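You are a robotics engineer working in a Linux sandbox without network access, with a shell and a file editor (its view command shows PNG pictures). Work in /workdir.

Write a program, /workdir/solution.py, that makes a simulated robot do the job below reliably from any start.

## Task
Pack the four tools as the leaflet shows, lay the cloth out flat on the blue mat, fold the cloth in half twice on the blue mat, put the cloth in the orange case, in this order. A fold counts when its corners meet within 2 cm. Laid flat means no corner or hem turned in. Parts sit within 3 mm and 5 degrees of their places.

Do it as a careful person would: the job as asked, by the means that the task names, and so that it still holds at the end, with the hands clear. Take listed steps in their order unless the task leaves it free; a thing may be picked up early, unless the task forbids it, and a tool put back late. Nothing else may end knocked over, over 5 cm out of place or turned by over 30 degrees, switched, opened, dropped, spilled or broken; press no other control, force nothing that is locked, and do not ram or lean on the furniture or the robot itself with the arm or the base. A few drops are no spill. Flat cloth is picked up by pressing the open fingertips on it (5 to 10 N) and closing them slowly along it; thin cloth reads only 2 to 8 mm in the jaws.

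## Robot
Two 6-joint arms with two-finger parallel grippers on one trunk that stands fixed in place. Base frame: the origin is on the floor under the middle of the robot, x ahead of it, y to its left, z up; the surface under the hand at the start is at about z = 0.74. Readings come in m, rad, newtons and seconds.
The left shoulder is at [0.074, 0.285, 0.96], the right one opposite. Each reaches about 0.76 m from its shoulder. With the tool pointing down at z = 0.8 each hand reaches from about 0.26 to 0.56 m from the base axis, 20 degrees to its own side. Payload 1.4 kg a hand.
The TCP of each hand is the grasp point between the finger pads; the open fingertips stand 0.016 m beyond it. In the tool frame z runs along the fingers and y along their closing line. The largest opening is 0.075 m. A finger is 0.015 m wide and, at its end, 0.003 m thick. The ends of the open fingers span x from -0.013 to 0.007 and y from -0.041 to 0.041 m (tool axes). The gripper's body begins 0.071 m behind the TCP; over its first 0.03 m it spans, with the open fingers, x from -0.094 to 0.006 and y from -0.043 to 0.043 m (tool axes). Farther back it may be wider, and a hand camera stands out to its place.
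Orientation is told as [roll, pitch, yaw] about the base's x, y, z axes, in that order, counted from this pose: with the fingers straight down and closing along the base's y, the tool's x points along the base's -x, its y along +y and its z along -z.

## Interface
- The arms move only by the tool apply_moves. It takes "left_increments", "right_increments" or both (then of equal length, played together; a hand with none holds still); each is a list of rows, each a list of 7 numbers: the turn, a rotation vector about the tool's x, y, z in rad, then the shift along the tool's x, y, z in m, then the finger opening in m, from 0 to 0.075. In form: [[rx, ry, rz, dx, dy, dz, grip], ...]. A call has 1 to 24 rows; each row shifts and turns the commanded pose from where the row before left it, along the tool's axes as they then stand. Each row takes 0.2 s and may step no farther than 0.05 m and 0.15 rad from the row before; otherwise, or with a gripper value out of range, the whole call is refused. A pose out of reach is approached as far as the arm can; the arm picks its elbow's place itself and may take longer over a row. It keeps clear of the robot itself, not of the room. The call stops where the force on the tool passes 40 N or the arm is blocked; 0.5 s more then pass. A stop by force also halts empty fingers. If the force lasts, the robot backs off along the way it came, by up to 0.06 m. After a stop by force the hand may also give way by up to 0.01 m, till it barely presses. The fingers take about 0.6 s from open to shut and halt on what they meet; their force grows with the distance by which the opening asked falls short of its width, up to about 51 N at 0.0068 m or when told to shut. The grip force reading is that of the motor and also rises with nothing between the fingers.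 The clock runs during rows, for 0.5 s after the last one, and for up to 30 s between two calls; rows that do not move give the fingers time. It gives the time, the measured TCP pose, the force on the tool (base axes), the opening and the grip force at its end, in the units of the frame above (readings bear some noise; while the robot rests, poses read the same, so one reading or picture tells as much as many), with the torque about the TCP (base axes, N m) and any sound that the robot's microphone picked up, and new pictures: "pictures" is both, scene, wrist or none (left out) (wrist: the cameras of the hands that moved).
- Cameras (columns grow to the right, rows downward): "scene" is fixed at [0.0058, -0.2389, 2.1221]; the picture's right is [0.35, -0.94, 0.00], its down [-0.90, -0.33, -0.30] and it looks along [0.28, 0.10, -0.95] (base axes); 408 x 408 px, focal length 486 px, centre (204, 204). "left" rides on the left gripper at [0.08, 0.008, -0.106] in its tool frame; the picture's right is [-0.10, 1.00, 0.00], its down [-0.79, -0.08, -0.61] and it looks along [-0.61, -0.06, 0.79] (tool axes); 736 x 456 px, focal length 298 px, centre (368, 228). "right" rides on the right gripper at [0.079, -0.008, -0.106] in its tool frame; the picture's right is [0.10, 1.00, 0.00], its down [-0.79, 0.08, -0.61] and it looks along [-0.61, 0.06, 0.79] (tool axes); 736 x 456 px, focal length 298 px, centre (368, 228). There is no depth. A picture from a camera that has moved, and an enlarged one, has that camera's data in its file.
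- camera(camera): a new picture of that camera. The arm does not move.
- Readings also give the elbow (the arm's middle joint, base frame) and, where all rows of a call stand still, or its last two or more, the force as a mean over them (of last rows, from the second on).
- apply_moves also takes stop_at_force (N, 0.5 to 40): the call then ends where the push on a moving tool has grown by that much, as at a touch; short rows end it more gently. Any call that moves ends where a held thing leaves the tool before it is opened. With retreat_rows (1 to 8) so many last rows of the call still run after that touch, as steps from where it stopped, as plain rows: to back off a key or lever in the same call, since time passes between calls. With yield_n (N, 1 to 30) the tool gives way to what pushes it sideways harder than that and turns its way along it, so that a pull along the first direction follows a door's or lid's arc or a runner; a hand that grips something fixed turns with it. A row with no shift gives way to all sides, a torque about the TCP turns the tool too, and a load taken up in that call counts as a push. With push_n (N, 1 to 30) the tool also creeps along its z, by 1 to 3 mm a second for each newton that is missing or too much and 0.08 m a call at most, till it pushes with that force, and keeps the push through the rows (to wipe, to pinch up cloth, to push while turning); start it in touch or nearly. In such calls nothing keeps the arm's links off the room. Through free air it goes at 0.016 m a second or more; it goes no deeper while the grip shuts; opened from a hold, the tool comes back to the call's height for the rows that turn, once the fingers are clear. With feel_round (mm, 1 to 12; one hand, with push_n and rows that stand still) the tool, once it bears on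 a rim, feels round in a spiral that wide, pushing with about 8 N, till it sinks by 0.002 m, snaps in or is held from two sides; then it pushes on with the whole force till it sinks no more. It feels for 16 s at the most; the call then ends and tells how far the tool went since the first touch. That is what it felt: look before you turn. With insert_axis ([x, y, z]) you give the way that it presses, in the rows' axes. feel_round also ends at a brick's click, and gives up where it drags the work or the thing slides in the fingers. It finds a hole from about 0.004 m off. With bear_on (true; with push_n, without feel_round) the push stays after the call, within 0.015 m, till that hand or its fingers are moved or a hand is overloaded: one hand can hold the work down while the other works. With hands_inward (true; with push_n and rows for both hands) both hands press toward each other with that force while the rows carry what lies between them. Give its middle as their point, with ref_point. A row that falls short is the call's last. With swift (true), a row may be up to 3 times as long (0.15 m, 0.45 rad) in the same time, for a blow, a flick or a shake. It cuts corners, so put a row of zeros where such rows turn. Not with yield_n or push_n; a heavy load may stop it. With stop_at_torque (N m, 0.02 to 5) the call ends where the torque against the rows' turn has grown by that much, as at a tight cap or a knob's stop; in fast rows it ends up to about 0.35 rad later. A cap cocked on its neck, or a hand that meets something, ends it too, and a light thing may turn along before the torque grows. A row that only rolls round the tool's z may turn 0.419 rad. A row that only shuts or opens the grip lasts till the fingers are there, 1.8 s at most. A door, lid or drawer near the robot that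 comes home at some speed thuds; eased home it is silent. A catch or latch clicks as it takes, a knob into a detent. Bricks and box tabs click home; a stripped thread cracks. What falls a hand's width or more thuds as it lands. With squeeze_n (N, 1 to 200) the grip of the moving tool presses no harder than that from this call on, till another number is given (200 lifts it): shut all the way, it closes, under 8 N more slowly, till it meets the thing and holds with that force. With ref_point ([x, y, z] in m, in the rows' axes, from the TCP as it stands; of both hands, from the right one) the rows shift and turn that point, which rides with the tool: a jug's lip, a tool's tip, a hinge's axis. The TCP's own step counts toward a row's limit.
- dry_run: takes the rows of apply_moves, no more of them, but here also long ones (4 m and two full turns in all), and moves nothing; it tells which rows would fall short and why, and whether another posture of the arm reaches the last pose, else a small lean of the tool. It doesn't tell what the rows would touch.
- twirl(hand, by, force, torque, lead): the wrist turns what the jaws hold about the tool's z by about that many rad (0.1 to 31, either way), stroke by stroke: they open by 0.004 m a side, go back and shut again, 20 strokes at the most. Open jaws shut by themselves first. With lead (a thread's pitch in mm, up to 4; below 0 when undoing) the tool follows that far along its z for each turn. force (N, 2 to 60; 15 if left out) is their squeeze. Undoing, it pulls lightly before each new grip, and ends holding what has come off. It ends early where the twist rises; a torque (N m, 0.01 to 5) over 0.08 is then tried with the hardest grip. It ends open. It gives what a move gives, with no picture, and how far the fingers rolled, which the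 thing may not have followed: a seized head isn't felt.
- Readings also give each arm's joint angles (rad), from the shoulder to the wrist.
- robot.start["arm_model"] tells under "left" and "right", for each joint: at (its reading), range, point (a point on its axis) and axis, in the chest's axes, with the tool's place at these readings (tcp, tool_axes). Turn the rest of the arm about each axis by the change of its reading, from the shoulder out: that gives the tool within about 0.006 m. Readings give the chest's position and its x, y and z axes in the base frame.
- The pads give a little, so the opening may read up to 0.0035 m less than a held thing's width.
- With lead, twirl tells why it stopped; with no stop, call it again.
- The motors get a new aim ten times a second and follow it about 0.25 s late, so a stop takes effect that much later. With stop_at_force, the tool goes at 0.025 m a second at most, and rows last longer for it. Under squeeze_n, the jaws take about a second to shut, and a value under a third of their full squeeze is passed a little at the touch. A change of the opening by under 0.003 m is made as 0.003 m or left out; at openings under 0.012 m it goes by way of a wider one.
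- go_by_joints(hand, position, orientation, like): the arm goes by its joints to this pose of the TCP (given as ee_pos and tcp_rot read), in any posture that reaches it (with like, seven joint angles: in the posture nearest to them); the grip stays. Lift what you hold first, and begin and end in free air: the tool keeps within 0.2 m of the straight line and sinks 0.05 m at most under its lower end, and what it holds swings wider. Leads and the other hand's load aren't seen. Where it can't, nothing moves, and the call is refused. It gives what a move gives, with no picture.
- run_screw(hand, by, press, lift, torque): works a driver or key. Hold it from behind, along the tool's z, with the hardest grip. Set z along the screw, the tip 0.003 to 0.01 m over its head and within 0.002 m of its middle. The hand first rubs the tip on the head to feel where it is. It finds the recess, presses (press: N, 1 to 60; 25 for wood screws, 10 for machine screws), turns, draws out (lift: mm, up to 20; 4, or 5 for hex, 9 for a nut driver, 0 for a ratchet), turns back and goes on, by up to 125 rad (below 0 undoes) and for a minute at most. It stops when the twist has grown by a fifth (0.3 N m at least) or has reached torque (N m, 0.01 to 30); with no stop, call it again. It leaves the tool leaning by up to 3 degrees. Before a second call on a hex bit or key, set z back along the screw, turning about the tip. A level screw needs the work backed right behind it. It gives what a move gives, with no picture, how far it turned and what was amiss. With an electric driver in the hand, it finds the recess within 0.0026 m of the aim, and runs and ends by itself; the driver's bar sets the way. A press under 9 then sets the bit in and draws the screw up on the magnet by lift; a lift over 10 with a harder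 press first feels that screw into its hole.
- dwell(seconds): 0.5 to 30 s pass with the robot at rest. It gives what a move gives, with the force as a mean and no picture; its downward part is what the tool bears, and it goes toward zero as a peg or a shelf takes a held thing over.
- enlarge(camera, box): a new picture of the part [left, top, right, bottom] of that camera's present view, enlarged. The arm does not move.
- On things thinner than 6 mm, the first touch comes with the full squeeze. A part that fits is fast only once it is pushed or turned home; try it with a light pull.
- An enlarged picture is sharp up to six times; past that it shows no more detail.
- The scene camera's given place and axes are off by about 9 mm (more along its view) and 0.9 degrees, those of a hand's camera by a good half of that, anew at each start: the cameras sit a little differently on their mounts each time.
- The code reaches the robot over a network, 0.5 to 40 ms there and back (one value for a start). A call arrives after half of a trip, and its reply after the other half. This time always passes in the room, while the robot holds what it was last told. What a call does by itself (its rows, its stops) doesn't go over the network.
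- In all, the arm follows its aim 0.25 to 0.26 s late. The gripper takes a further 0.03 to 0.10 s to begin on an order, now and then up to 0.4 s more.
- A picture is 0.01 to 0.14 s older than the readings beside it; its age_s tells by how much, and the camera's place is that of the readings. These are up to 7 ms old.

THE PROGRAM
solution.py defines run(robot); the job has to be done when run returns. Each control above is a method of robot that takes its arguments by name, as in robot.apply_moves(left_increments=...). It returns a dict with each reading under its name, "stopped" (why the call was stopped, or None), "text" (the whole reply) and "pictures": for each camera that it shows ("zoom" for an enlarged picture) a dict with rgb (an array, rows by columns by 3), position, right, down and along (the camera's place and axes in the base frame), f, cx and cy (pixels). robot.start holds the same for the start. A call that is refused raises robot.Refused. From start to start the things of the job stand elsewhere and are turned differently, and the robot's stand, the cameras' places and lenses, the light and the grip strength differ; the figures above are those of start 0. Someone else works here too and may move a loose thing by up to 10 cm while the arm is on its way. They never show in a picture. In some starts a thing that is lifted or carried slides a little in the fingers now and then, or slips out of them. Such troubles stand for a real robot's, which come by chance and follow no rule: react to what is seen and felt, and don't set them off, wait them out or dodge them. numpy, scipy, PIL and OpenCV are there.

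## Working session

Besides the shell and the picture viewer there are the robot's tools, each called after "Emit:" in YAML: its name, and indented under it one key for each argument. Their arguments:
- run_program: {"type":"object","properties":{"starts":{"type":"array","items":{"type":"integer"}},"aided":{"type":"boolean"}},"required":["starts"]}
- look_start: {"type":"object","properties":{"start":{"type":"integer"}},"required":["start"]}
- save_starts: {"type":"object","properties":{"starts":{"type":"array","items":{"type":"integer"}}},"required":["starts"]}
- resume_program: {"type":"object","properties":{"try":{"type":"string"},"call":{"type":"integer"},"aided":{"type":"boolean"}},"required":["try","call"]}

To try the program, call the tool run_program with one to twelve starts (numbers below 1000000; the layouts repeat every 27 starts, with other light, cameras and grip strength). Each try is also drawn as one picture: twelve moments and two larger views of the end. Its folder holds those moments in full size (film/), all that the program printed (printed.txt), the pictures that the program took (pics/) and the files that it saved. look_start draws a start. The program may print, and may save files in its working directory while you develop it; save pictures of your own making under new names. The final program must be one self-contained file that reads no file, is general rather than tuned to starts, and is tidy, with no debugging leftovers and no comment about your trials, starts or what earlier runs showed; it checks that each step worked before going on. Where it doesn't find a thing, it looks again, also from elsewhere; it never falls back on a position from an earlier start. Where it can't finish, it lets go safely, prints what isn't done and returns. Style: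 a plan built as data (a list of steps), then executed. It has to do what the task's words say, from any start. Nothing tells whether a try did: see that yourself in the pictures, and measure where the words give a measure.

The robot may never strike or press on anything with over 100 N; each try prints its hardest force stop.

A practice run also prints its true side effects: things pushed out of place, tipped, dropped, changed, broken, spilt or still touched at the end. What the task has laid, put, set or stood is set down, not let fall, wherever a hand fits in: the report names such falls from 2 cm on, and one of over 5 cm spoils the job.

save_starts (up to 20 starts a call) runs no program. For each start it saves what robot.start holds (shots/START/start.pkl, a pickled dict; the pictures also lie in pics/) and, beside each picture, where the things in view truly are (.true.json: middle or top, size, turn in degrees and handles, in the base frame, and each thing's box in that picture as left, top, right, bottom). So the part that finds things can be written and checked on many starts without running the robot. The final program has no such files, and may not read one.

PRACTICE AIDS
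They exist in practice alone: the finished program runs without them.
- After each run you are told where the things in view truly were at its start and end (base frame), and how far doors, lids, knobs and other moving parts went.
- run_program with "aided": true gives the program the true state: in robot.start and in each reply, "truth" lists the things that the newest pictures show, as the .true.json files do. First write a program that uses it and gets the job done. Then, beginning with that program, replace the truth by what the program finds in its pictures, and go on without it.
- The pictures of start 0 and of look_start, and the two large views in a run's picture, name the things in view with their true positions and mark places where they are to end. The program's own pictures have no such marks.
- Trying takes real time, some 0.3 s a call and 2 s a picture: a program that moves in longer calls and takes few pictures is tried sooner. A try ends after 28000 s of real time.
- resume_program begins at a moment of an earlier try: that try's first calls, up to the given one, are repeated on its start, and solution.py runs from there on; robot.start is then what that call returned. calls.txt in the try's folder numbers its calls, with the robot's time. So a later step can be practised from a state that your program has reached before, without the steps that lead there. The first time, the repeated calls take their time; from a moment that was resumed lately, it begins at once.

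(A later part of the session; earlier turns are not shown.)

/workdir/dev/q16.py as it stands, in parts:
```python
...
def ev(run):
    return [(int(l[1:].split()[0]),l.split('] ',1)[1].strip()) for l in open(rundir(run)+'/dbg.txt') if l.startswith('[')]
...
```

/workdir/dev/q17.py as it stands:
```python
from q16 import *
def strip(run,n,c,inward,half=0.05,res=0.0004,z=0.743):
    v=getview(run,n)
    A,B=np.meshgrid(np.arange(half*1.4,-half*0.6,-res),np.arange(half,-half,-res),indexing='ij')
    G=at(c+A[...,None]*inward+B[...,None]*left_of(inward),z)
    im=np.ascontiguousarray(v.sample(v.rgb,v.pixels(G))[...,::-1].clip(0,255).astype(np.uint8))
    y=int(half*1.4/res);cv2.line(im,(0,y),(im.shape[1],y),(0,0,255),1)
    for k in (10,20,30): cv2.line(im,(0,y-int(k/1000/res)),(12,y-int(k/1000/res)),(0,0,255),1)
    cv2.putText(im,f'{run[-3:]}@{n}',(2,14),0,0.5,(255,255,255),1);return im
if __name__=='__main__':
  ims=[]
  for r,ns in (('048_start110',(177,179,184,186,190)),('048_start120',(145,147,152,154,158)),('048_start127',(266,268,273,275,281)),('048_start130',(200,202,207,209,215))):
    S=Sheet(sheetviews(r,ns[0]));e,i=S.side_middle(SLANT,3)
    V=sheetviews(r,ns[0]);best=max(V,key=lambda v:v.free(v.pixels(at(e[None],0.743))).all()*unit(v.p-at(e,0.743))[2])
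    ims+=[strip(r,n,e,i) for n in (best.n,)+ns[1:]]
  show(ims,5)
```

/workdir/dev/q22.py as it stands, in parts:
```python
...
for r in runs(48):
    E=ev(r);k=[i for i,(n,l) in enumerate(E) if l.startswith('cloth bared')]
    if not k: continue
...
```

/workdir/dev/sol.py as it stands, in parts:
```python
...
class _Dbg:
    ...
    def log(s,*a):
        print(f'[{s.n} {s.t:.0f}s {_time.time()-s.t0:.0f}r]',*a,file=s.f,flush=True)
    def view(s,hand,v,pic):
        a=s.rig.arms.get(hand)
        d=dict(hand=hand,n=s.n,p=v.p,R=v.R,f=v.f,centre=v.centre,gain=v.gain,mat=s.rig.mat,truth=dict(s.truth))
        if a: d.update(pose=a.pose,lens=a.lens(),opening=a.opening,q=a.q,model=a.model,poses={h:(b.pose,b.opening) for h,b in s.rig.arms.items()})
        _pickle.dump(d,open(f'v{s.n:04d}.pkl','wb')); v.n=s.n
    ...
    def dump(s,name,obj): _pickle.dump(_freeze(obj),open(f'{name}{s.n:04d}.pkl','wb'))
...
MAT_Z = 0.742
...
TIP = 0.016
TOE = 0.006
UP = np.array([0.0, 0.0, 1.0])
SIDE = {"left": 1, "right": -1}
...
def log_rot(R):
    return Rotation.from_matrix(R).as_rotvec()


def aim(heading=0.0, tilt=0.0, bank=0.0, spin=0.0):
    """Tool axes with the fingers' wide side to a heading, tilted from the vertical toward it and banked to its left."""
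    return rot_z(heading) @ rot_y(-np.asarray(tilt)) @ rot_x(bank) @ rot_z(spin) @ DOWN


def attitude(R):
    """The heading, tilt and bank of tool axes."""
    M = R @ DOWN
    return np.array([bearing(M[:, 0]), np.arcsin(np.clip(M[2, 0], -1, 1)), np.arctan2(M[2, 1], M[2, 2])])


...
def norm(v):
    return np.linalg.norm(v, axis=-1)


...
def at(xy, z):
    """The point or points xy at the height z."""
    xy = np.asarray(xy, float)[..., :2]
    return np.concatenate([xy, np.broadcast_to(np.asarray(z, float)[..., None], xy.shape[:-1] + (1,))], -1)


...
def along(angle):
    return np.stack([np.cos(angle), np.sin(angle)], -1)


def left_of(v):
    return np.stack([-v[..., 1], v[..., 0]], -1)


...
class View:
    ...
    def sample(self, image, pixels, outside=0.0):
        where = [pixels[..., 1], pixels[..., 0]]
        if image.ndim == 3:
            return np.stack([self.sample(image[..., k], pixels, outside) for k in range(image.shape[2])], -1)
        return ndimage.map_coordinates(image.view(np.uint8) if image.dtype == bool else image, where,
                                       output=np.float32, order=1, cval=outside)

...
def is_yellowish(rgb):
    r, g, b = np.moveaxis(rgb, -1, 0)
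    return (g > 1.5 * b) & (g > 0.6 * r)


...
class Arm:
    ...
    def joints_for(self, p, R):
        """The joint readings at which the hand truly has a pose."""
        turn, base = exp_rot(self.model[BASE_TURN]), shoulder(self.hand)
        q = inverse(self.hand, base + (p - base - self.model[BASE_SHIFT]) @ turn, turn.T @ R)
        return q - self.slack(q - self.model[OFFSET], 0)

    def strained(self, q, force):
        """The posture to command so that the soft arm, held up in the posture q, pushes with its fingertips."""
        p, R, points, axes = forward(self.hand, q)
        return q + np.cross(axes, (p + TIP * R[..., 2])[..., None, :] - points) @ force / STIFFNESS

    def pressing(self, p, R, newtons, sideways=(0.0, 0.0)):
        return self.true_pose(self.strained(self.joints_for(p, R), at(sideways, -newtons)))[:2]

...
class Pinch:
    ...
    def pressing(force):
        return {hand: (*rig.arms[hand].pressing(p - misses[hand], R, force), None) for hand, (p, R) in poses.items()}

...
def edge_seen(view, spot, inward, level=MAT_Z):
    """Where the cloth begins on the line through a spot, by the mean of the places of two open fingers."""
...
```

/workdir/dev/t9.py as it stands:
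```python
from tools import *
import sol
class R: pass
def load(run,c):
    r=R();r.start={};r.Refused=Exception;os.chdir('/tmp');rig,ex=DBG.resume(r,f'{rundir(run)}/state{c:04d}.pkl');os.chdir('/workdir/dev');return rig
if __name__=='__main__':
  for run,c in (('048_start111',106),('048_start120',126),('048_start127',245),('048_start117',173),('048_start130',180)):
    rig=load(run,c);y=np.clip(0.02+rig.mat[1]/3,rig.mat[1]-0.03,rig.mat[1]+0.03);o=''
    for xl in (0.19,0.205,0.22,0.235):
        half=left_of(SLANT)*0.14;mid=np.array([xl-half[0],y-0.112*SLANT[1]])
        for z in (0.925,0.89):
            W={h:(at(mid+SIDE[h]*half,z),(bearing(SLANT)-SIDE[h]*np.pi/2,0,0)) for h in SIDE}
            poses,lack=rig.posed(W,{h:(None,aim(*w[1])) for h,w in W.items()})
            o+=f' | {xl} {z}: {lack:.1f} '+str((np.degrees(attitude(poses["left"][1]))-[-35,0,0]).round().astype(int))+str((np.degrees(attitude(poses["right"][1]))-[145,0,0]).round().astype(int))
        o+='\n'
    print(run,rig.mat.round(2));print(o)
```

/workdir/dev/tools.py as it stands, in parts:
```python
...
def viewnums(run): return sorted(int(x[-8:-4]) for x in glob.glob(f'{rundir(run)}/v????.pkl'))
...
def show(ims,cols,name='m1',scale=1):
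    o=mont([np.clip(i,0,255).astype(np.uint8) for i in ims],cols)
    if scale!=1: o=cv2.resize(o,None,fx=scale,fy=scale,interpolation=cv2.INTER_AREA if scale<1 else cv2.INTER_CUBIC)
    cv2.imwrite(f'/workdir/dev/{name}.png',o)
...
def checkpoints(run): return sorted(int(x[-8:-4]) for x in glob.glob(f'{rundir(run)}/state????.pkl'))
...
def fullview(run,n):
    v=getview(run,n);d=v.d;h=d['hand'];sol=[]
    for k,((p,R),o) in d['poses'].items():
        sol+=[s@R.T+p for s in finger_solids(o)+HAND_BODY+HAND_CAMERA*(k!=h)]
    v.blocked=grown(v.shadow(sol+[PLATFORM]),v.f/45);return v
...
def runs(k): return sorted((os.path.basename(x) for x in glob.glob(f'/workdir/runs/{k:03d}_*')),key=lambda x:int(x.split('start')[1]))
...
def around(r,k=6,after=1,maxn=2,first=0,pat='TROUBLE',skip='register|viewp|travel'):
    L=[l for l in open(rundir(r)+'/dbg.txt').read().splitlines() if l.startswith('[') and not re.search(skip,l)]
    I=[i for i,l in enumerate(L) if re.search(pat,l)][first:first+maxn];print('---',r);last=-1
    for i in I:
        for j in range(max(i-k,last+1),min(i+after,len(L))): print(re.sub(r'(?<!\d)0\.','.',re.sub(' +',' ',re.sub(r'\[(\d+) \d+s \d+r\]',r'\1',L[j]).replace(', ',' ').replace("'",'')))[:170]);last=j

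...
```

```bash
cd /workdir; ls runs/*/pics/*zoom*.json 2>/dev/null | cut -d/ -f2 | uniq -c | tr '\n' ' '; f=$(ls runs/*/pics/*zoom*.json | tail -1); cat $f | tr -d ' \n' | head -c 600; echo; python -c "
import cv2,sys;print(cv2.imread('${f%.json}.png').shape)"; grep -n "window\|enlarge" dev/src/*.py | grep -v "def look" | head
```

```text
      5 004_start16      13 007_start23       2 009_start16       2 009_start9       1 011_start16       4 011_start2       1 011_start21       1 011_start23       4 011_start3       1 011_start9       2 012_start16       2 012_start2       2 012_start21       2 012_start23       2 012_start3       2 012_start9       1 013_start21       8 027_start11       8 028_start25      16 035_start25      16 036_start25       4 037_start11       4 038_start11       4 039_start25       6 040_start25       2 041_start25       3 042_start25 {"position":[0.377,-0.1703,0.8208],"right":[-0.4991,0.4354,0.7493],"down":[0.8617,0.1578,0.4823],"along":[0.0917,0.8863,-0.454],"f":910.9,"cx":368.0,"cy":315.2,"age_s":0.082}
(456, 736, 3)
dev/src/40_rig.py:111:        if window is None:
dev/src/40_rig.py:114:            picture = self.robot.enlarge(camera=hand, box=[int(round(b)) for b in window])["pictures"]["zoom"]
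dev/src/40_rig.py:121:        if learn and window is None and self.mat is not None:
```

```bash
cd /workdir/dev; cat > q23.py <<'E'
from q17 import *
def bare_strip(view, edge, inward, level, dbg=False):
    lanes, steps = np.linspace(-0.018, 0.018, 19), np.arange(-0.01, 0.035, 0.0004)
    pixels = view.pixels(at(edge + lanes[:, None, None] * left_of(inward) + steps[:, None] * inward, level))
    first = ndimage.median_filter((view.sample(is_yellowish(view.rgb), pixels) > 0.5).argmax(1), 5)
    shade = np.log(view.sample(cv2.blur(view.rgb[..., :2].sum(-1), (3, 1)), pixels) + 10)
    line = np.abs(ndimage.convolve1d(shade, np.r_[0.5, [0] * 4, -1, [0] * 4, 0.5]))
    line = np.take_along_axis(line, np.minimum(first[:, None] + np.arange(8, 56), len(steps) - 1), 1).clip(0, 0.06)
    ends = [functools.reduce(lambda score, lane: ndimage.maximum_filter1d(score, 5) + lane, line[::way]) for way in (1, -1)]
    strength = ends[0].max() / len(lanes)
    if dbg: return [(8 + e.argmax()) * 0.4 for e in ends], strength, np.median(line), line
if __name__=='__main__':
  ims=[]
  for r in runs(48):
    E=ev(r);k=[i for i,(n,l) in enumerate(E) if l.startswith('cloth bared')]
    if not k: continue
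    n0=E[k[0]][0];ns=[n for n in viewnums(r) if n0-4<n<=n0+4];o=r[-3:]
    for n in ns:
        v=fullview(r,n);p,R=v.d['pose'];toe=p+R@[TOE,0,TIP];inward=along(attitude(R)[0]);lev=min(toe[2]-0.001,MAT_Z) if n<n0 else toe[2]-0.001
        try: e=edge_seen(v,toe[:2],inward,lev)
        except Trouble: o+=' T';continue
        b,s,m,line=bare_strip(v,e,inward,lev,True);o+=' | %d in %.1f bare %.1f %.1f s %.3f m %.3f'%(n,(toe[:2]-e)@inward*1000,*b,s,m)
        ims.append(cv2.resize(np.dstack([line.T[::-1]*4000]*3),(150,144),interpolation=0))
    print(o)
  show(ims,9)
E
python q23.py
```

```text
110 | 179 in 4.2 bare 3.2 4.8 s 0.038 m 0.009 | 184 in 3.2 bare 22.0 16.0 s 0.048 m 0.013 | 186 in 2.2 bare 22.0 16.4 s 0.051 m 0.013
111 | 129 in 6.7 bare 5.2 7.2 s 0.019 m 0.008 | 134 in -3.8 bare 16.0 13.2 s 0.049 m 0.013 | 136 in 6.0 bare 15.6 14.4 s 0.057 m 0.015
114 | 129 in 5.2 bare 3.2 3.2 s 0.055 m 0.012 | 134 in 0.7 bare 13.2 11.6 s 0.060 m 0.020 | 136 in 2.5 bare 12.8 12.0 s 0.060 m 0.021
117 | 196 in 5.0 bare 3.2 3.2 s 0.018 m 0.007 | 201 in 2.2 bare 8.0 9.2 s 0.060 m 0.010 | 203 in 1.7 bare 7.6 8.8 s 0.060 m 0.011
120 | 147 in 7.5 bare 18.0 16.8 s 0.028 m 0.012 | 152 in -11.8 bare 3.6 3.6 s 0.060 m 0.010 | 154 in 3.2 bare 4.0 3.2 s 0.054 m 0.009
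121 | 200 in 6.2 bare 3.2 3.2 s 0.056 m 0.011 | 205 in 2.7 bare 11.2 5.2 s 0.060 m 0.017
125 | 127 in 4.0 bare 3.6 7.6 s 0.051 m 0.010 | 132 in -6.8 bare 14.0 13.6 s 0.045 m 0.010 | 134 in 5.0 bare 12.8 13.6 s 0.046 m 0.010
127 | 268 in 4.5 bare 5.2 3.2 s 0.021 m 0.008 | 273 in -12.0 bare 3.6 3.6 s 0.060 m 0.008 | 275 in 6.2 bare 3.2 3.2 s 0.060 m 0.011
129 | 207 in 8.2 bare 3.2 3.2 s 0.060 m 0.010 | 212 in 1.0 bare 12.0 19.6 s 0.060 m 0.019 | 214 in 1.7 bare 11.6 20.0 s 0.060 m 0.018
130 | 202 in 8.0 bare 3.2 3.2 s 0.022 m 0.010 | 207 in -13.0 bare 12.0 15.6 s 0.060 m 0.019 | 209 in 7.0 bare 6.0 3.2 s 0.060 m 0.013
```

```bash
cd /workdir/dev; python - <<'E'
from q16 import *
around('048_start117',6,5,1,0,'blocked')
around('048_start129',5,5,1,0,'blocked')
around('048_start127',12,2,1,0,'no clear',skip='register|viewp')
E
python q9.py 48 | sed 's/|[0-9]*| //g' | cut -c1-420
```

```text
--- 048_start117
28 cloth laid [[531 140 744] [309 -14 743] [438 115 744] [293 222 765]] .45 .784
30 cloth released [[529 140 744] [307 -14 743] [434 120 746] [282 231 763]] .48 .782
34 apex .255 [.519 .148] .1
34 plan [[14.0 32.0]] .17 1.71
36 trimmed 1.0
37 pressed 16.0 {right: [-1.0 -4.0 -2.0]}
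38 !! STOP stopped in row 9 (right hand): the arm was blocked; the commanded pose is now the measured one
39 !! STOP stopped in row 4 (right hand): the arm was blocked; the commanded pose is now the measured one
40 !! STOP stopped in row 6 (right hand): the arm was blocked; the commanded pose is now the measured one
41 !! STOP stopped in row 4 (right hand): the arm was blocked; the commanded pose is now the measured one
42 !! STOP stopped in row 6 (right hand): the arm was blocked; the commanded pose is now the measured one
--- 048_start129
29 cloth laid [[517 198 743] [425 -95 743] [411 25 759] [285 216 792]] .57 .792
31 cloth released [[517 199 743] [410 -92 743] [410 17 754] [286 219 790]] .58 .79
35 apex .295 [.515 .199] .1
35 plan [[35.0 38.0]] .49 3.24
37 trimmed 1.0
38 !! STOP stopped in row 12 (right hand): the arm was blocked; the commanded pose is now the measured one
38 pressed 16.0 {right: [1.0 -1.0 2.0]}
39 !! STOP stopped in row 9 (right hand): the arm was blocked; the commanded pose is now the measured one
40 !! STOP stopped in row 5 (right hand): the arm was blocked; the commanded pose is now the measured one
41 !! STOP stopped in row 7 (right hand): the arm was blocked; the commanded pose is now the measured one
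--- 048_start127
140 travel [left right] .32 -.0 .005
143 trimmed .998
144 pressed 16.0 {left: [1.0 4.0 -1.0] right: [-3.0 -1.0 .0]}
145 shut {left: (.0 [.0 -4.0 -.0]) right: (.0 [5.0 -9.0 1.0])}
146 !! STOP stopped in row 6 (right hand): the held thing left the tool; the commanded pose is now the measured one
149 PINCH .04 {left: (.0 [18.0 -36.0] [.245 -.134]) right: (.0 [32.0 11.0] [.498 -.182])}
149 plan [[12.0 -33.0] [-61.0 .0]] .79 5.88
149 travel [left right] .47 -.016 .003
149 travel [left] .0 .003 .004
150 travel [left right] .5 -.061 -.042
150 travel [right] .0 .004 .007
151 travel [left right] .5 -.055 -.038
151 TROUBLE no clear way for the left and right arm [lay:2234 lay_by_edge:2145 take_cloth:1886 travel:1041]
151 travel [left right] .0 .019 .04
110 l+ r+ r.38 apex.292 r+ r.64 E- !slip l-r+ l- l+ r.63 E+d !slip r+l- l+ r.71 E- l+r+ r.9 x+55>98 x-55>98 FLAT r+l+ r.51 ONCE6 b0.26 TWICE10 STOW11 1239r
111 l+ r+ r.52 apex.357 !slip r- r+ r.86 x-27>93 x+32>95 x-25>98 x+26>99 FLAT r+l+ r.51 ONCE11 b0.49 TWICE14 STOW11 961r
114 l+ r+ r.44 apex.351 r+ r.63 E- l+r+ r.92 x+55>98 x+35>97 x-55>97 FLAT r+l+ r.51 ONCE32 b0.22 TWICE41 STOW32 1009r
117 l+ r+ r.48 apex.255 !STOP stopped in row 9 (right hand): the arm was blocked;  !STOP stopped in row 4 (right hand): the arm was blocked;  !STOP stopped in row 6 (right hand): the arm was blocked;  !STOP stopped in row 4 (right hand): the arm was blocked;  !STOP stopped in row 6 (right hand): the arm was blocked;  !STOP stopped in row 4 (right hand): the arm was blocked;  r+ r.58 E- !slip !arm l-r+ l+ r.78 E+ r+l+
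120 l+ r- r+ r.4 apex.317 !slip r- r+ r.56 E- l+r+ r.74 E+ r+l+ r.9 x-50>96 x+28>98 FLAT r+l+ r.51 ONCE21 b1.0 b1.0 b0.8 TWICE156 T:fold is not neat  E+ !slip r-l+ r+ r.51 E- !slip l-r+ l+ r.89 x-36>89 1387r
121 l+ r+ r.54 apex.341 r+ r.83 x-55>94 x+41>93 x-55>95 x+41>95 E+ r+l+ r.8 E- l+r+ r.9 x+55>98 y-25>98 x+41>98 y-25>98 FLAT r+l+ r.52 ONCE15 b0.29 TWICE21 STOW17 1110r
123 l+ T:cloth could not be pinched  l+ r+ r.52 apex.224 r+ r.53 E- l+r+ r.65 E+ r+l+ r.77 E- l+r- r+ r.76 E+ !STOP stopped in row 9 (right hand): the arm was blocked;  !STOP stopped in row 4 (right hand): the arm was blocked;  !STOP stopped in row 6 (right hand): the arm was blocked;  !STOP stopped in row 4 (right hand): the arm was blocked;  !STOP stopped in row 6 (right hand): the arm was blocked;  !STOP stopped i
125 !slip l- l+ r+ r.52 apex.378 r+ r.86 x-55>94 x-38>93 x+53>98 x-25>98 FLAT r+l+ r.51 ONCE9 b0.18 TWICE29 STOW21 898r
127 l+ r+ r.37 apex.382 r+ r.58 E- l+r+ r.73 E+ r+l+ r.84 x-55>93 x+43>93 x-45>97 x+34>96 E- !slip l-r- T:no clear way for left and right arm  x-26>97 x+26>97 x-15>98 x+22>98 E- l+r+ r.92 x-41>96 x+52>98 FLAT r+l+ r.51 ONCE41 b1.0 b0.81 T:cloth slipped out of fingers  1406r
129 l+ r+ r.58 apex.295 !STOP stopped in row 12 (right hand): the arm was blocked; !STOP stopped in row 9 (right hand): the arm was blocked;  !STOP stopped in row 5 (right hand): the arm was blocked;  !STOP stopped in row 7 (right hand): the arm was blocked;  !STOP stopped in row 5 (right hand): the arm was blocked;  !STOP stopped in row 7 (right hand): the arm was blocked;  !STOP stopped in row 5 (right hand): the a
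130 l+ r+ r.49 apex.253 r+ r.62 E- l+r+ r.76 E+ !slip r-l+ r+ r.86 x-55>98 x+30>97 x-40>98 x+42>97 E- l+r+ r.96 x-41>99 FLAT r+l+ r.51 ONCE16 b1.0 b1.0 b0.82 TWICE230 T:fold is not neat  1226r
133 l- l+ r+ r.41 apex.289 r+ r.62 E- !slip l-r- l+r+ r.83 x-52>81 E+ r+l+ r.87 x-49>93 x+38>96 x-31>96 x+27>98 E+ r+l+ !slip T:cloth slipped out of fingers  l+ T:cloth could not be pinched  l+ r+ !slip T:cloth slipped out of fingers  l+ r+ r.4 apex.227 r+ r.36 1532r
```

```bash
cd /workdir/dev; cat > q24.py <<'E'
from t9 import *
from q16 import ev
rows=[]
for r in runs(48):
    rig=load(r,checkpoints(r)[0]);E=ev(r);blocked=set();F=None
    for n,l in E:
        if l.startswith('plan'): blocked=set()
        if 'was blocked' in l: blocked|={h for h in SIDE if h+' hand' in l}
        if l.startswith('pressed'): F=float(l.split()[1])
        if l.startswith('PINCH'):
            w=float(l.split()[1])
            for h,(o,a,p) in eval(l[l.index('{'):]).items():
                R=aim(*np.radians(a));P=at(p,MAT_Z+0.016);arm=rig.arms[h];c,Rc=arm.pressing(P,R,F);q=arm.joints_for(P,R)
                rows.append((round(norm(c-P)*1000),round(np.degrees(norm(log_rot(Rc@R.T)))),h in blocked,h[0],o>0.0006,w,a,r[-3:],n,np.degrees(arm.strained(q,-F*UP)-q).round().astype(int).tolist()))
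rows.sort(reverse=True)
for x in rows[:16]: print(*x)
pickle.dump(rows,open('/tmp/rows.pkl','wb'))
A=np.array([(x[0],x[4],x[5],abs(x[6][1])) for x in rows],float)
for lo,hi in((0,40),(40,55),(55,75),(75,200)):
    for w in (0.04,0.044,0.052):
        m=(A[:,0]>=lo)&(A[:,0]<hi)&(A[:,2]==w);print(lo,hi,w,int(A[m,1].sum()),m.sum(),end=' | ')
    print()
E
python q24.py
```

```text
136 20 True r True 0.04 [35.0, 38.0] 129 45 [0, 7, 4, 9, -1, 0]
116 17 False r True 0.044 [52.0, 23.0] 120 52 [0, 7, 4, 6, 0, 0]
115 17 True r True 0.04 [14.0, 32.0] 117 44 [0, 7, 4, 6, -2, 0]
110 16 False r True 0.044 [113.0, 35.0] 111 49 [0, 7, 4, 4, 5, 0]
108 16 True r True 0.04 [164.0, -21.0] 123 153 [0, 6, 4, 4, -7, 0]
108 16 False r True 0.04 [-3.0, 33.0] 123 63 [0, 7, 4, 5, -3, 0]
103 16 False r True 0.04 [93.0, 35.0] 123 48 [0, 6, 4, 6, 4, 0]
103 15 False r False 0.04 [49.0, 23.0] 120 47 [0, 7, 4, 5, 0, 0]
99 15 False r False 0.04 [111.0, 34.0] 111 44 [0, 6, 3, 4, 4, 0]
98 15 False r True 0.04 [13.0, 23.0] 110 65 [0, 6, 4, 5, 0, 0]
93 13 False r True 0.04 [22.0, 23.0] 129 68 [0, 6, 3, 4, 0, 0]
92 13 False r True 0.04 [-97.0, -10.0] 129 140 [0, 6, 3, 2, 5, 0]
91 16 False r True 0.044 [118.0, 50.0] 123 127 [0, 5, 3, 6, 9, 0]
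89 14 False r True 0.044 [23.0, 17.0] 133 74 [0, 6, 4, 4, 0, 0]
88 12 False r True 0.04 [-10.0, 23.0] 130 39 [0, 6, 3, 3, -2, 0]
86 11 False r False 0.044 [154.0, 3.0] 123 273 [0, 7, 3, 1, -3, 0]
0 40 0.04 28 33 | 0 40 0.044 5 5 | 0 40 0.052 0 0 | 
40 55 0.04 16 19 | 40 55 0.044 18 18 | 40 55 0.052 0 0 | 
55 75 0.04 24 32 | 55 75 0.044 6 7 | 55 75 0.052 1 1 | 
75 200 0.04 22 25 | 75 200 0.044 6 7 | 75 200 0.052 1 1 | 
```

```bash
cd /workdir/dev; cat src/52_bench.py src/55_packing.py
```

```text
# ------------------------------------------------------ getting to know the bench

# Places (x, y to the hand's side, z) and attitudes (heading, tilt, spin) from which the mat shows an arm's errors.
CALIBRATION = [(0.41, 0.04, 0.90, 0.27, 0.50, -0.08), (0.35, 0.15, 0.90, 1.16, 0.52, 0.67), (0.36, 0.34, 0.89, -0.09, -0.21, 0.60),
               (0.30, 0.19, 0.95, 1.44, -0.10, 0.42), (0.50, 0.26, 0.95, 0.73, 0.24, 0.95), (0.39, 0.30, 0.90, 1.43, 0.63, -0.62)]


def anchor(rig):
    """Shift the frame, which hangs on the mat's rough pose, so that the shoulders lie where the robot has them."""
    left, right = (arm.model[BASE_SHIFT] for arm in rig.arms.values())
    shift, yaw = -at(left + right, 0.0) / 2, (left - right)[0] / norm(shoulder("left") - shoulder("right"))
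    middle = (shoulder("left") + shoulder("right")) / 2
    move = middle + shift - rot_z(yaw) @ middle, rot_z(yaw)
    rig.mat = np.r_[chained(move, standing(rig.mat, 0.0))[0][:2], rig.mat[2] + yaw]
    for arm in rig.arms.values():
        arm.sightings = [(q, travel, *chained(move, (p, R)), *evidence) for q, travel, p, R, *evidence in arm.sightings]
        arm.refit()
    DBG.log("anchor", np.round(shift, 3), round(yaw, 3), np.round(rig.mat, 4))  #dbg


def fence(rig):
    """Keep the arms out of the walls and of the parts of the table that have not been looked at."""
    def block(middle, half, top, **options):
        return Block((*place(rig.mat, middle), rig.mat[2]), half, top, **options)

    rig.blocks = {"walls": [block((0, -1.112), (1.5, 0.5), 3.0), block((0.99, 0), (0.5, 1.5), 3.0)],
                  "far left": [block((0, 0.62), (0.12, 0.1), 0.77), block((0, 0.9), (0.2, 0.16), 0.86)],
                  "holder": [block((0.16, -0.305), (0.022, 0.034), 0.758)],
                  LEAFLET.name: [block((0.32, 0), (0.1, 0.33), LEAFLET_TOP, lean=0.55)],
                  "unseen": [block((0.2, -0.45), (0.25, 0.24), 0.85)]}


def calibrate(rig):
    """Find the mat, and learn from views of it where the hands and their cameras truly are."""
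    views = [View(picture) for picture in rig.robot.start["pictures"].values()]
    for hand in (*SIDE, None):
        rig.mat = find_mat(views)
        if rig.mat is not None:
            break
        if hand is None:
            raise Trouble("the mat is nowhere to be seen")
        rig.park(hand)
        views += [rig.look(hand), View(rig.robot.camera(camera="scene")["pictures"]["scene"])]
    fence(rig)
    x, y, _ = rig.mat
    for hand in SIDE:
        rig.look(hand)
    for hand, side in SIDE.items():
        rig.park(OTHER[hand])
        for ahead, aside, z, heading, tilt, spin in CALIBRATION:
            p = [ahead + 0.5 * (x - 0.41), 0.8 * y + side * aside, z]
            rig.travel({hand: (p, aim(-side * heading, tilt, 0, -side * spin), None)}, rest=1)
            rig.look(hand)
        if len(rig.arms[hand].sightings) < 4:
            raise Trouble("the %s hand's camera does not see the mat well" % hand)
    anchor(rig)
    fence(rig)


def view_of(rig, view, shape, level=0.0, pose=None):
    """A view without what the known tools in front of a thing hide of it."""
    away = norm((pose or rig.poses[shape.name])[0][:2] - view.p[:2])
    front = [tool for tool in TOOLS if tool.name in rig.poses and tool is not shape
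             and norm(rig.poses[tool.name][0][:2] - view.p[:2]) < away]
    return view.behind([carried(solid, *rig.poses[tool.name]) for tool in front for solid in tool.solids], level)


def search(rig, shapes, areas, least=2):
    """Look at parts of the table (middle, half size, height) till all the shapes are found. Gives poses and views."""
    views, poses, spots = [], {}, np.zeros((0, 2))
    rig.set_grip("right", 0.0)
    for middle, half, height in areas:
        sights = at(middle, TABLE_Z) + box(*[np.linspace(-h, h, 4) for h in half], (0, height))
        views.append(rig.survey("right", sights[sights[:, 0] > 0.19], (0.3, 0.55), upright=0.5, lowest=0.92,
                                away_from=[view.p for view in views[-3:]]))
        grid = middle + box(*[np.arange(-h - 0.08, h + 0.08, 0.005) for h in half], (0,))[:, :2]
        spots = np.unique(np.vstack([spots, np.round(grid / 0.005) * 0.005]), axis=0)
        if len(views) >= least:
            poses.update({shape.name: shape.find(views, spots) for shape in shapes if poses.get(shape.name) is None})
            if all(pose is not None for pose in poses.values()):
                return poses, views
    raise Trouble("not to be seen: " + ", ".join(name for name, pose in poses.items() if pose is None))


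def note_tool(rig, tool, pose):
    rig.poses[tool.name], rig.blocks[tool.name] = pose, tool.blocks(pose)


def note_case(rig, pose):
    rig.poses[CASE.name] = pose
    where = (*pose[0][:2], bearing(pose[1][:, 0]))
    rig.blocks[CASE.name] = [Block((*place(where, middle), where[2]), half, top) for middle, half, top in CASE_WALLS]
    for tool in TOOLS:
        if tool.name in rig.packed:
            note_tool(rig, tool, chained(pose, tool.pocket))


def find_leaflet(rig):
    p, R = search(rig, [LEAFLET], 5 * [(rig.mat[:2] + [0.33, 0.0], (0.09, 0.2), 0.15)])[0][LEAFLET.name]
    rig.blocks[LEAFLET.name] = [Block((*p[:2], bearing(R[:, 0])), LEAFLET_HALF, LEAFLET_TOP, radius=0.006, lean=LEAFLET_LEAN)]


def find_case(rig):
    poses, views = search(rig, [CASE], 5 * [(rig.mat[:2] + [-0.04, -0.34], (0.15, 0.13), 0.04)])
    note_case(rig, poses[CASE.name])
    return views


def find_tools(rig):
    """Find the tools that are not yet packed, looking also where the next one was last, and on the mat."""
    tools = [tool for tool in TOOLS if tool.name not in rig.packed]
    bench, mat = (rig.mat[:2] + [0.16, -0.36], (0.28, 0.27), 0.08), (rig.mat[:2] + [0.05, -0.05], (0.2, 0.2), 0.08)
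    last = [(rig.poses[tools[0].name][0][:2], (0.12, 0.12), 0.08)] * 2 if tools[0].name in rig.poses else []
    poses, views = search(rig, tools, last + 5 * [bench] + 2 * [mat], len(last) + 3)
    rig.poses.update(poses)
    for tool in tools:
        clear, (p, R) = [view_of(rig, view, tool) for view in views], poses[tool.name]
        fits = ([tool.fit(clear, standing(p, yaw), STANDING, 4.0) for yaw in tool.yaws] if is_upright((p, R))
                else [tool.fit(clear, (p, R), LYING, 4.0)])
        note_tool(rig, tool, max(fits, key=lambda pose: tool.match(clear, pose).sum()))
        DBG.log("refit", tool.name, np.round(tool.match(clear, rig.poses[tool.name]), 2), DBG.off(tool.name, rig.poses[tool.name]))  #dbg
    rig.blocks.pop("unseen", None)


# --------------------------------------------------------- packing the tools

APPROACH, CLEARANCE = 0.075, 0.009
CLOSE_UP = np.diag([0.006, 0.006, 0.002, 0.006, 0.006, 0.1])
# Ways to grip a tool: the fingers' tilt from its axis, and how far short of it the TCP stays.
TILTS, SHORTS = box(np.radians(np.arange(-60, 71, 5)), (0.0, 0.007, 0.013), (0,)).T[:2]


def crampedness(rig, tool, hand_poses, opening, rises):
    """How much the right hand lacks room at each of many poses, on the way there and at some rises above them."""
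    arm, (p, R) = rig.arms["right"], hand_poses
    steps = np.array([p - back * R[..., 2] for back in (APPROACH, APPROACH / 2)] + [p + rise * UP for rise in rises])
    postures = arm.joints_for(steps, R)
    tips = box((-0.007, 0.007), (-opening / 2, opening / 2), (TIP,))
    low = np.minimum(carried(HAND_CORNERS, p, R)[..., 2].min(-1) - 0.008, carried(tips, p, R)[..., 2].min(-1))
    lack, possible = np.full(p.shape[:-1], 9.0), (joint_room(postures).min(0) > 0) & (low > TABLE_Z)
    if possible.any():
        lack[possible] = rig.lack({"right": postures[:, possible]}, opening, [tool.name], 0.018, 0.15).max(0)
    return 3 * lack ** 2 + 14 * lack ** 4 + 0.1 * wrap(bearing(-R[..., 0]) - bearing(p - shoulder("right"))) ** 2


def plan_seating(rig, tool, grips, seat, width):
    """For each grip, a pose of the hand in the tool's frame: the best axes for the tool at its seat, and their cost."""
    axes = seat[1] @ rot_z(np.arange(0, 2 * np.pi, np.pi / 12 if tool.round else np.pi))
    costs = crampedness(rig, tool, chained((seat[0], axes[:, None]), grips), width + 0.014, (0.0, 0.04))
    return axes[costs.argmin(0)], costs.min(0)


def plan_grip(rig, tool, pose, seat):
    """A grip that has room both at a pose of the tool and at a seat: its cost, the grip, and the width held."""
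    choices = []
    for heading in np.arange(0, 2 * np.pi, np.pi / 12 if tool.round else np.pi / 2):
        width, axes = tool.widths[int(abs(np.cos(heading)) > 0.5)], aim(heading, TILTS)
        grips = tool.height * UP - SHORTS[:, None] * axes[..., 2], axes
        if not (tool.round and choices):
            seating = plan_seating(rig, tool, grips, seat, width)[1]
        costs = (crampedness(rig, tool, chained(pose, grips), min(width + 2 * CLEARANCE, OPEN), (0.0, 0.045))
                 + seating + 0.5 * TILTS ** 2 + 120 * SHORTS + 10 * width + 20 * abs(pose[1][2] @ axes[0, :, 1]))
        choices.append((costs.min(), tuple(part[costs.argmin()] for part in grips), width))
    return min(choices, key=lambda choice: choice[0])


def stands_on_mat(rig, tool):
    """Poses on the mat at which a tool can be set down for a while."""
    return [standing(rig.mat[:2] + spot, yaw, MAT_Z) for spot in ((0.0, -0.09), (0.1, -0.09), (0.06, 0.03)) for yaw in tool.yaws]


def plan_move(rig, tool, aside=False):
    """The cost of moving a tool, a grip, its width, and a stand on the mat unless it goes straight into its pocket."""
    pose, pocket = rig.poses[tool.name], chained(rig.poses[CASE.name], tool.pocket)
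    plans = [(*plan_grip(rig, tool, pose, pocket), None)] if is_upright(pose) and not aside else []
    for stand in stands_on_mat(rig, tool) if not plans or plans[0][0] > 2.2 else ():
        cost, grip, width = plan_grip(rig, tool, pose, stand)
        if cost < min([plan[0] for plan in plans], default=np.inf):
            plans.append((cost + 0.5 * plan_grip(rig, tool, stand, pocket)[0] + 0.2, grip, width, stand))
    return min(plans, key=lambda plan: plan[0])


def next_move(rig, tool):
    """The tool to move, which may be one that stands in the wanted one's way, with its grip, width and stand."""
    cost, *plan = plan_move(rig, tool)
    move = tool, *plan
    for other in TOOLS[TOOLS.index(tool) + 1:]:
        if cost > 3.0 and norm(rig.poses[other.name][0] - rig.poses[tool.name][0]) < 0.22:
            cleared = copy.copy(rig)
            cleared.blocks = {name: blocks for name, blocks in rig.blocks.items() if name != other.name}
            eased = plan_move(cleared, tool)[0]
            if eased < cost - 0.8:
                effort, *plan = plan_move(rig, other, aside=True)
                if effort < cost - 0.8:
                    cost, move = max(eased, effort), (other, *plan)
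    DBG.log("grip", move[0].name, round(cost, 2), np.round(np.degrees(attitude(rig.poses[move[0].name][1] @ move[1][1])[:2])), move[2], move[3] is not None, round(norm(move[1][0] - move[0].height * UP), 3))  #dbg
    if cost > 24:
        raise Trouble("there is no room to grip the %s" % tool.name)
    return move


class Hold:
    """The right hand's hold on a tool: the width held, and the tool's pose in the hand's frame."""

    def __init__(self, rig, tool, width, pose):
        self.rig, self.arm, self.tool, self.width = rig, rig.arms["right"], tool, width
        self.note(pose)

    def note(self, pose):
        self.rig.poses[self.tool.name], self.inside = pose, chained(inverted(self.arm.pose), pose)
        self.arm.load = carried(self.tool.points, *self.inside)

    @property
    def pose(self):
        return chained(self.arm.pose, self.inside)

    def feel(self):
        self.note(self.pose)
        if not self.arm.holding:
            raise Trouble("the %s slipped out of the fingers" % self.tool.name)

    def check(self):
        """Make sure that the tool is still held, and see whether it has slid down between the fingers."""
        self.feel()
        views, (p, R) = [view_of(self.rig, self.rig.look("right", learn=False), self.tool)], self.pose
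        slides = np.arange(0, 0.04, 0.002)
        scores = [self.tool.match(views, (p - slide * UP, R))[0] for slide in slides]
        DBG.log("held", round(scores[0], 2), round(max(scores), 2), slides[np.argmax(scores)], self.arm.opening, DBG.off(self.tool.name, self.pose), DBG.rel(self.tool.name))  #dbg
        if max(scores) > scores[0] + 0.1:
            self.note((p - slides[np.argmax(scores)] * UP, R))
        DBG.shape(views[0], self.tool, self.pose)  #dbg

    def hand_for(self, pose, height):
        """The hand's pose that has the tool at some height over a pose."""
        return chained((pose[0] + height * UP, pose[1]), inverted(self.inside))

    def bring(self, seats, height):
        """Carry the tool to some height over the one of some seats at which the hand has most room. Gives its pose there."""
        grip = [part[None] for part in inverted(self.inside)]
        plans = [(seat[0], *plan_seating(self.rig, self.tool, grip, seat, self.width)) for seat in seats]
        p, (R,), _ = min(plans, key=lambda plan: plan[2][0])
        self.rig.travel({"right": (*self.hand_for((p, R), height), None)}, rest=1)
        self.check()
        return p, R

    def release(self, floor):
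        """Lower the tool till it stands on a floor, open the hand and draw it back along its fingers."""
        for count in range(3):
            height = self.pose[0][2] - floor
            self.rig.nudge("right", -(max(height, 0) + 0.004) * UP, rows=4)
            DBG.log("sunk", round(self.pose[0][2] - floor, 4), DBG.rel(self.tool.name))  #dbg
            if self.pose[0][2] - floor < 0.0025 or (count and self.pose[0][2] - floor > height - 0.002):
                break
        note_tool(self.rig, self.tool, standing(self.pose[0], bearing(self.pose[1][:, 0])))
        self.arm.load = None
        self.rig.set_grip("right", min(self.width + 0.014, OPEN), rest=1)
        self.rig.nudge("right", -APPROACH * self.arm.reading[1][:, 2], rows=5)


def close_in(rig, tool, grip, width):
    """Bring the open fingers around a tool by sight and shut them. Gives the pose at which the tool was seen."""
    arm = rig.arms["right"]
    for back in (APPROACH / 2, 0.0):
        views = [view_of(rig, rig.look("right", learn=False), tool)]
        pose = tool.fit(views, rig.poses[tool.name], CLOSE_UP)
        DBG.log("seen", np.round(tool.match(views, pose), 2), DBG.off(tool.name, pose))  #dbg
        DBG.shape(views[0], tool, pose)  #dbg
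        if tool.match(views, pose)[0] < 0.5 or norm(pose[0] - rig.poses[tool.name][0]) > 0.015:
            raise Trouble("the %s has been moved" % tool.name)
        note_tool(rig, tool, pose)
        p, R = chained(pose, grip)
        rig.nudge("right", p - back * R[:, 2] - arm.pose[0], rows=3)
        if norm(p - back * R[:, 2] - arm.pose[0]) > 0.016:
            raise Trouble("the hand is held up on its way to the %s" % tool.name)
        rig.settle({"right": (p - back * R[:, 2], R)}, 0.002, 3)
    rig.set_grip("right", 0.0, rest=1)
    DBG.log("gripped", arm.opening, np.round((arm.pose[0] - p) * 1000, 1))  #dbg
    if not -0.005 < arm.opening - width < 0.004:
        raise Trouble("the %s is not between the fingers" % tool.name)
    return pose


def take_tool(rig, tool, grip, width):
    """Grip a tool and lift it."""
    arm, opening = rig.arms["right"], min(width + 2 * CLEARANCE, OPEN)
    p, R = chained(rig.poses[tool.name], grip)
    start = p - APPROACH * R[:, 2]
    rig.travel({"right": (start, R, opening)}, rest=1)
    try:
        pose = close_in(rig, tool, grip, width)
    except Trouble:
        rig.set_grip("right", opening, rest=1)
        rig.go("right", start, R, step=0.02)
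        raise
    R = pose[1] @ grip[1]
    middle, turn = pose[0] + tool.height * pose[1][:, 2], exp_rot(np.cross(R[:, 1], arm.pose[1][:, 1]))
    middle += R[:, 1] * ((arm.pose[0] - middle) @ R[:, 1])
    hold = Hold(rig, tool, width, (middle - tool.height * turn @ pose[1][:, 2], turn @ pose[1]))
    del rig.blocks[tool.name]
    rig.nudge("right", 0.05 * UP, rows=3)
    return hold


def stand_tool(rig, hold, stands):
    """Set a held tool down on the mat."""
    stand = hold.bring(stands, 0.04)
    rig.go("right", *hold.hand_for(stand, 0.016), step=0.015)
    rig.settle({"right": hold.hand_for(stand, 0.008)}, 0.002, 3)
    hold.feel()
    hold.release(MAT_Z)


def seat_tool(rig, hold):
    """Bring a held tool over its pocket and lower it to the case's floor; if it lands on the foam, try beside that."""
    depth = FOAM_Z - FLOOR_Z
    seat = hold.bring([chained(rig.poses[CASE.name], hold.tool.pocket)], depth + 0.03)
    for miss in 0.0035 * np.array([[0, 0, 0], [-1, 0, 0], [1, 0, 0], [0, 1, 0], [0, -1, 0]]):
        p, R = hold.hand_for(seat, depth + 0.005)
        rig.settle({"right": (p + miss, R)}, 0.0007, 7)
        DBG.log("over", DBG.off(hold.tool.name, hold.pose), DBG.rel(hold.tool.name)); rig.look("right", learn=False)  #dbg
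        for push in (0.016, 0.008):
            hold.feel()
            rig.nudge("right", -push * UP, rows=4)
            DBG.log("dipped", round(hold.pose[0][2] - seat[0][2], 4), DBG.rel(hold.tool.name))  #dbg
            if hold.pose[0][2] - seat[0][2] < depth - 0.0055:
                return hold.release(seat[0][2])
        rig.nudge("right", 0.03 * UP, rows=3)
        hold.check()
    raise Trouble("the %s does not go into its pocket" % hold.tool.name)


def is_packed(rig, tool, views):
    """Whether some view shows a tool down in its pocket."""
    seat = chained(rig.poses[CASE.name], tool.pocket)
    for view in views:
        view = view_of(rig, view, tool, FOAM_Z, seat)
        p, R = pose = tool.fit([view], seat, np.diag([0.0015, 0.0015, 0.004, 0.02, 0.02, 0.02]))
        DBG.log("packed", np.round(tool.match([view], pose), 2), np.round((p - seat[0]) * 1000, 1), np.round(np.degrees(log_rot(R @ seat[1].T)), 1), DBG.rel(tool.name))  #dbg
        DBG.shape(view, tool, pose)  #dbg
        if tool.match([view], pose)[0] > 0.6 and norm(p - seat[0]) < 0.01 and norm(log_rot(R @ seat[1].T)) < 0.1:
            rig.packed.append(tool.name)
            note_tool(rig, tool, seat)
            return True
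    return False


def move_tool(rig, wanted):
    """Take a tool to its pocket, by way of the mat if it needs another grip. After a mishap, set it down there."""
    for _ in range(5):
        tool, grip, width, stand = next_move(rig, wanted)
        hold = take_tool(rig, tool, grip, width)
        try:
            hold.check()
            if stand is None:
                return seat_tool(rig, hold)
            stand_tool(rig, hold, [stand])
        except Trouble as trouble:
            DBG.log("TROUBLE", trouble, where(trouble)); print("T", trouble)  #dbg
            hold.feel()
            stand_tool(rig, hold, stands_on_mat(rig, tool))
            raise


def pack_tool(rig, tool):
    """Set a tool into its pocket; whenever that fails, look afresh at the case and the tools."""
    for attempt in range(6):
        try:
            if attempt:
                if is_packed(rig, tool, find_case(rig)):
                    return
                find_tools(rig)
            move_tool(rig, tool)
            if is_packed(rig, tool, [rig.look("right", learn=False)]):
                return
        except Trouble as trouble:
            DBG.log("TROUBLE", trouble, where(trouble)); print("T", trouble)  #dbg
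            if rig.arms["right"].load is not None and rig.arms["right"].holding:
                raise
            rig.arms["right"].load = None
    raise Trouble("the %s could not be packed" % tool.name)
```

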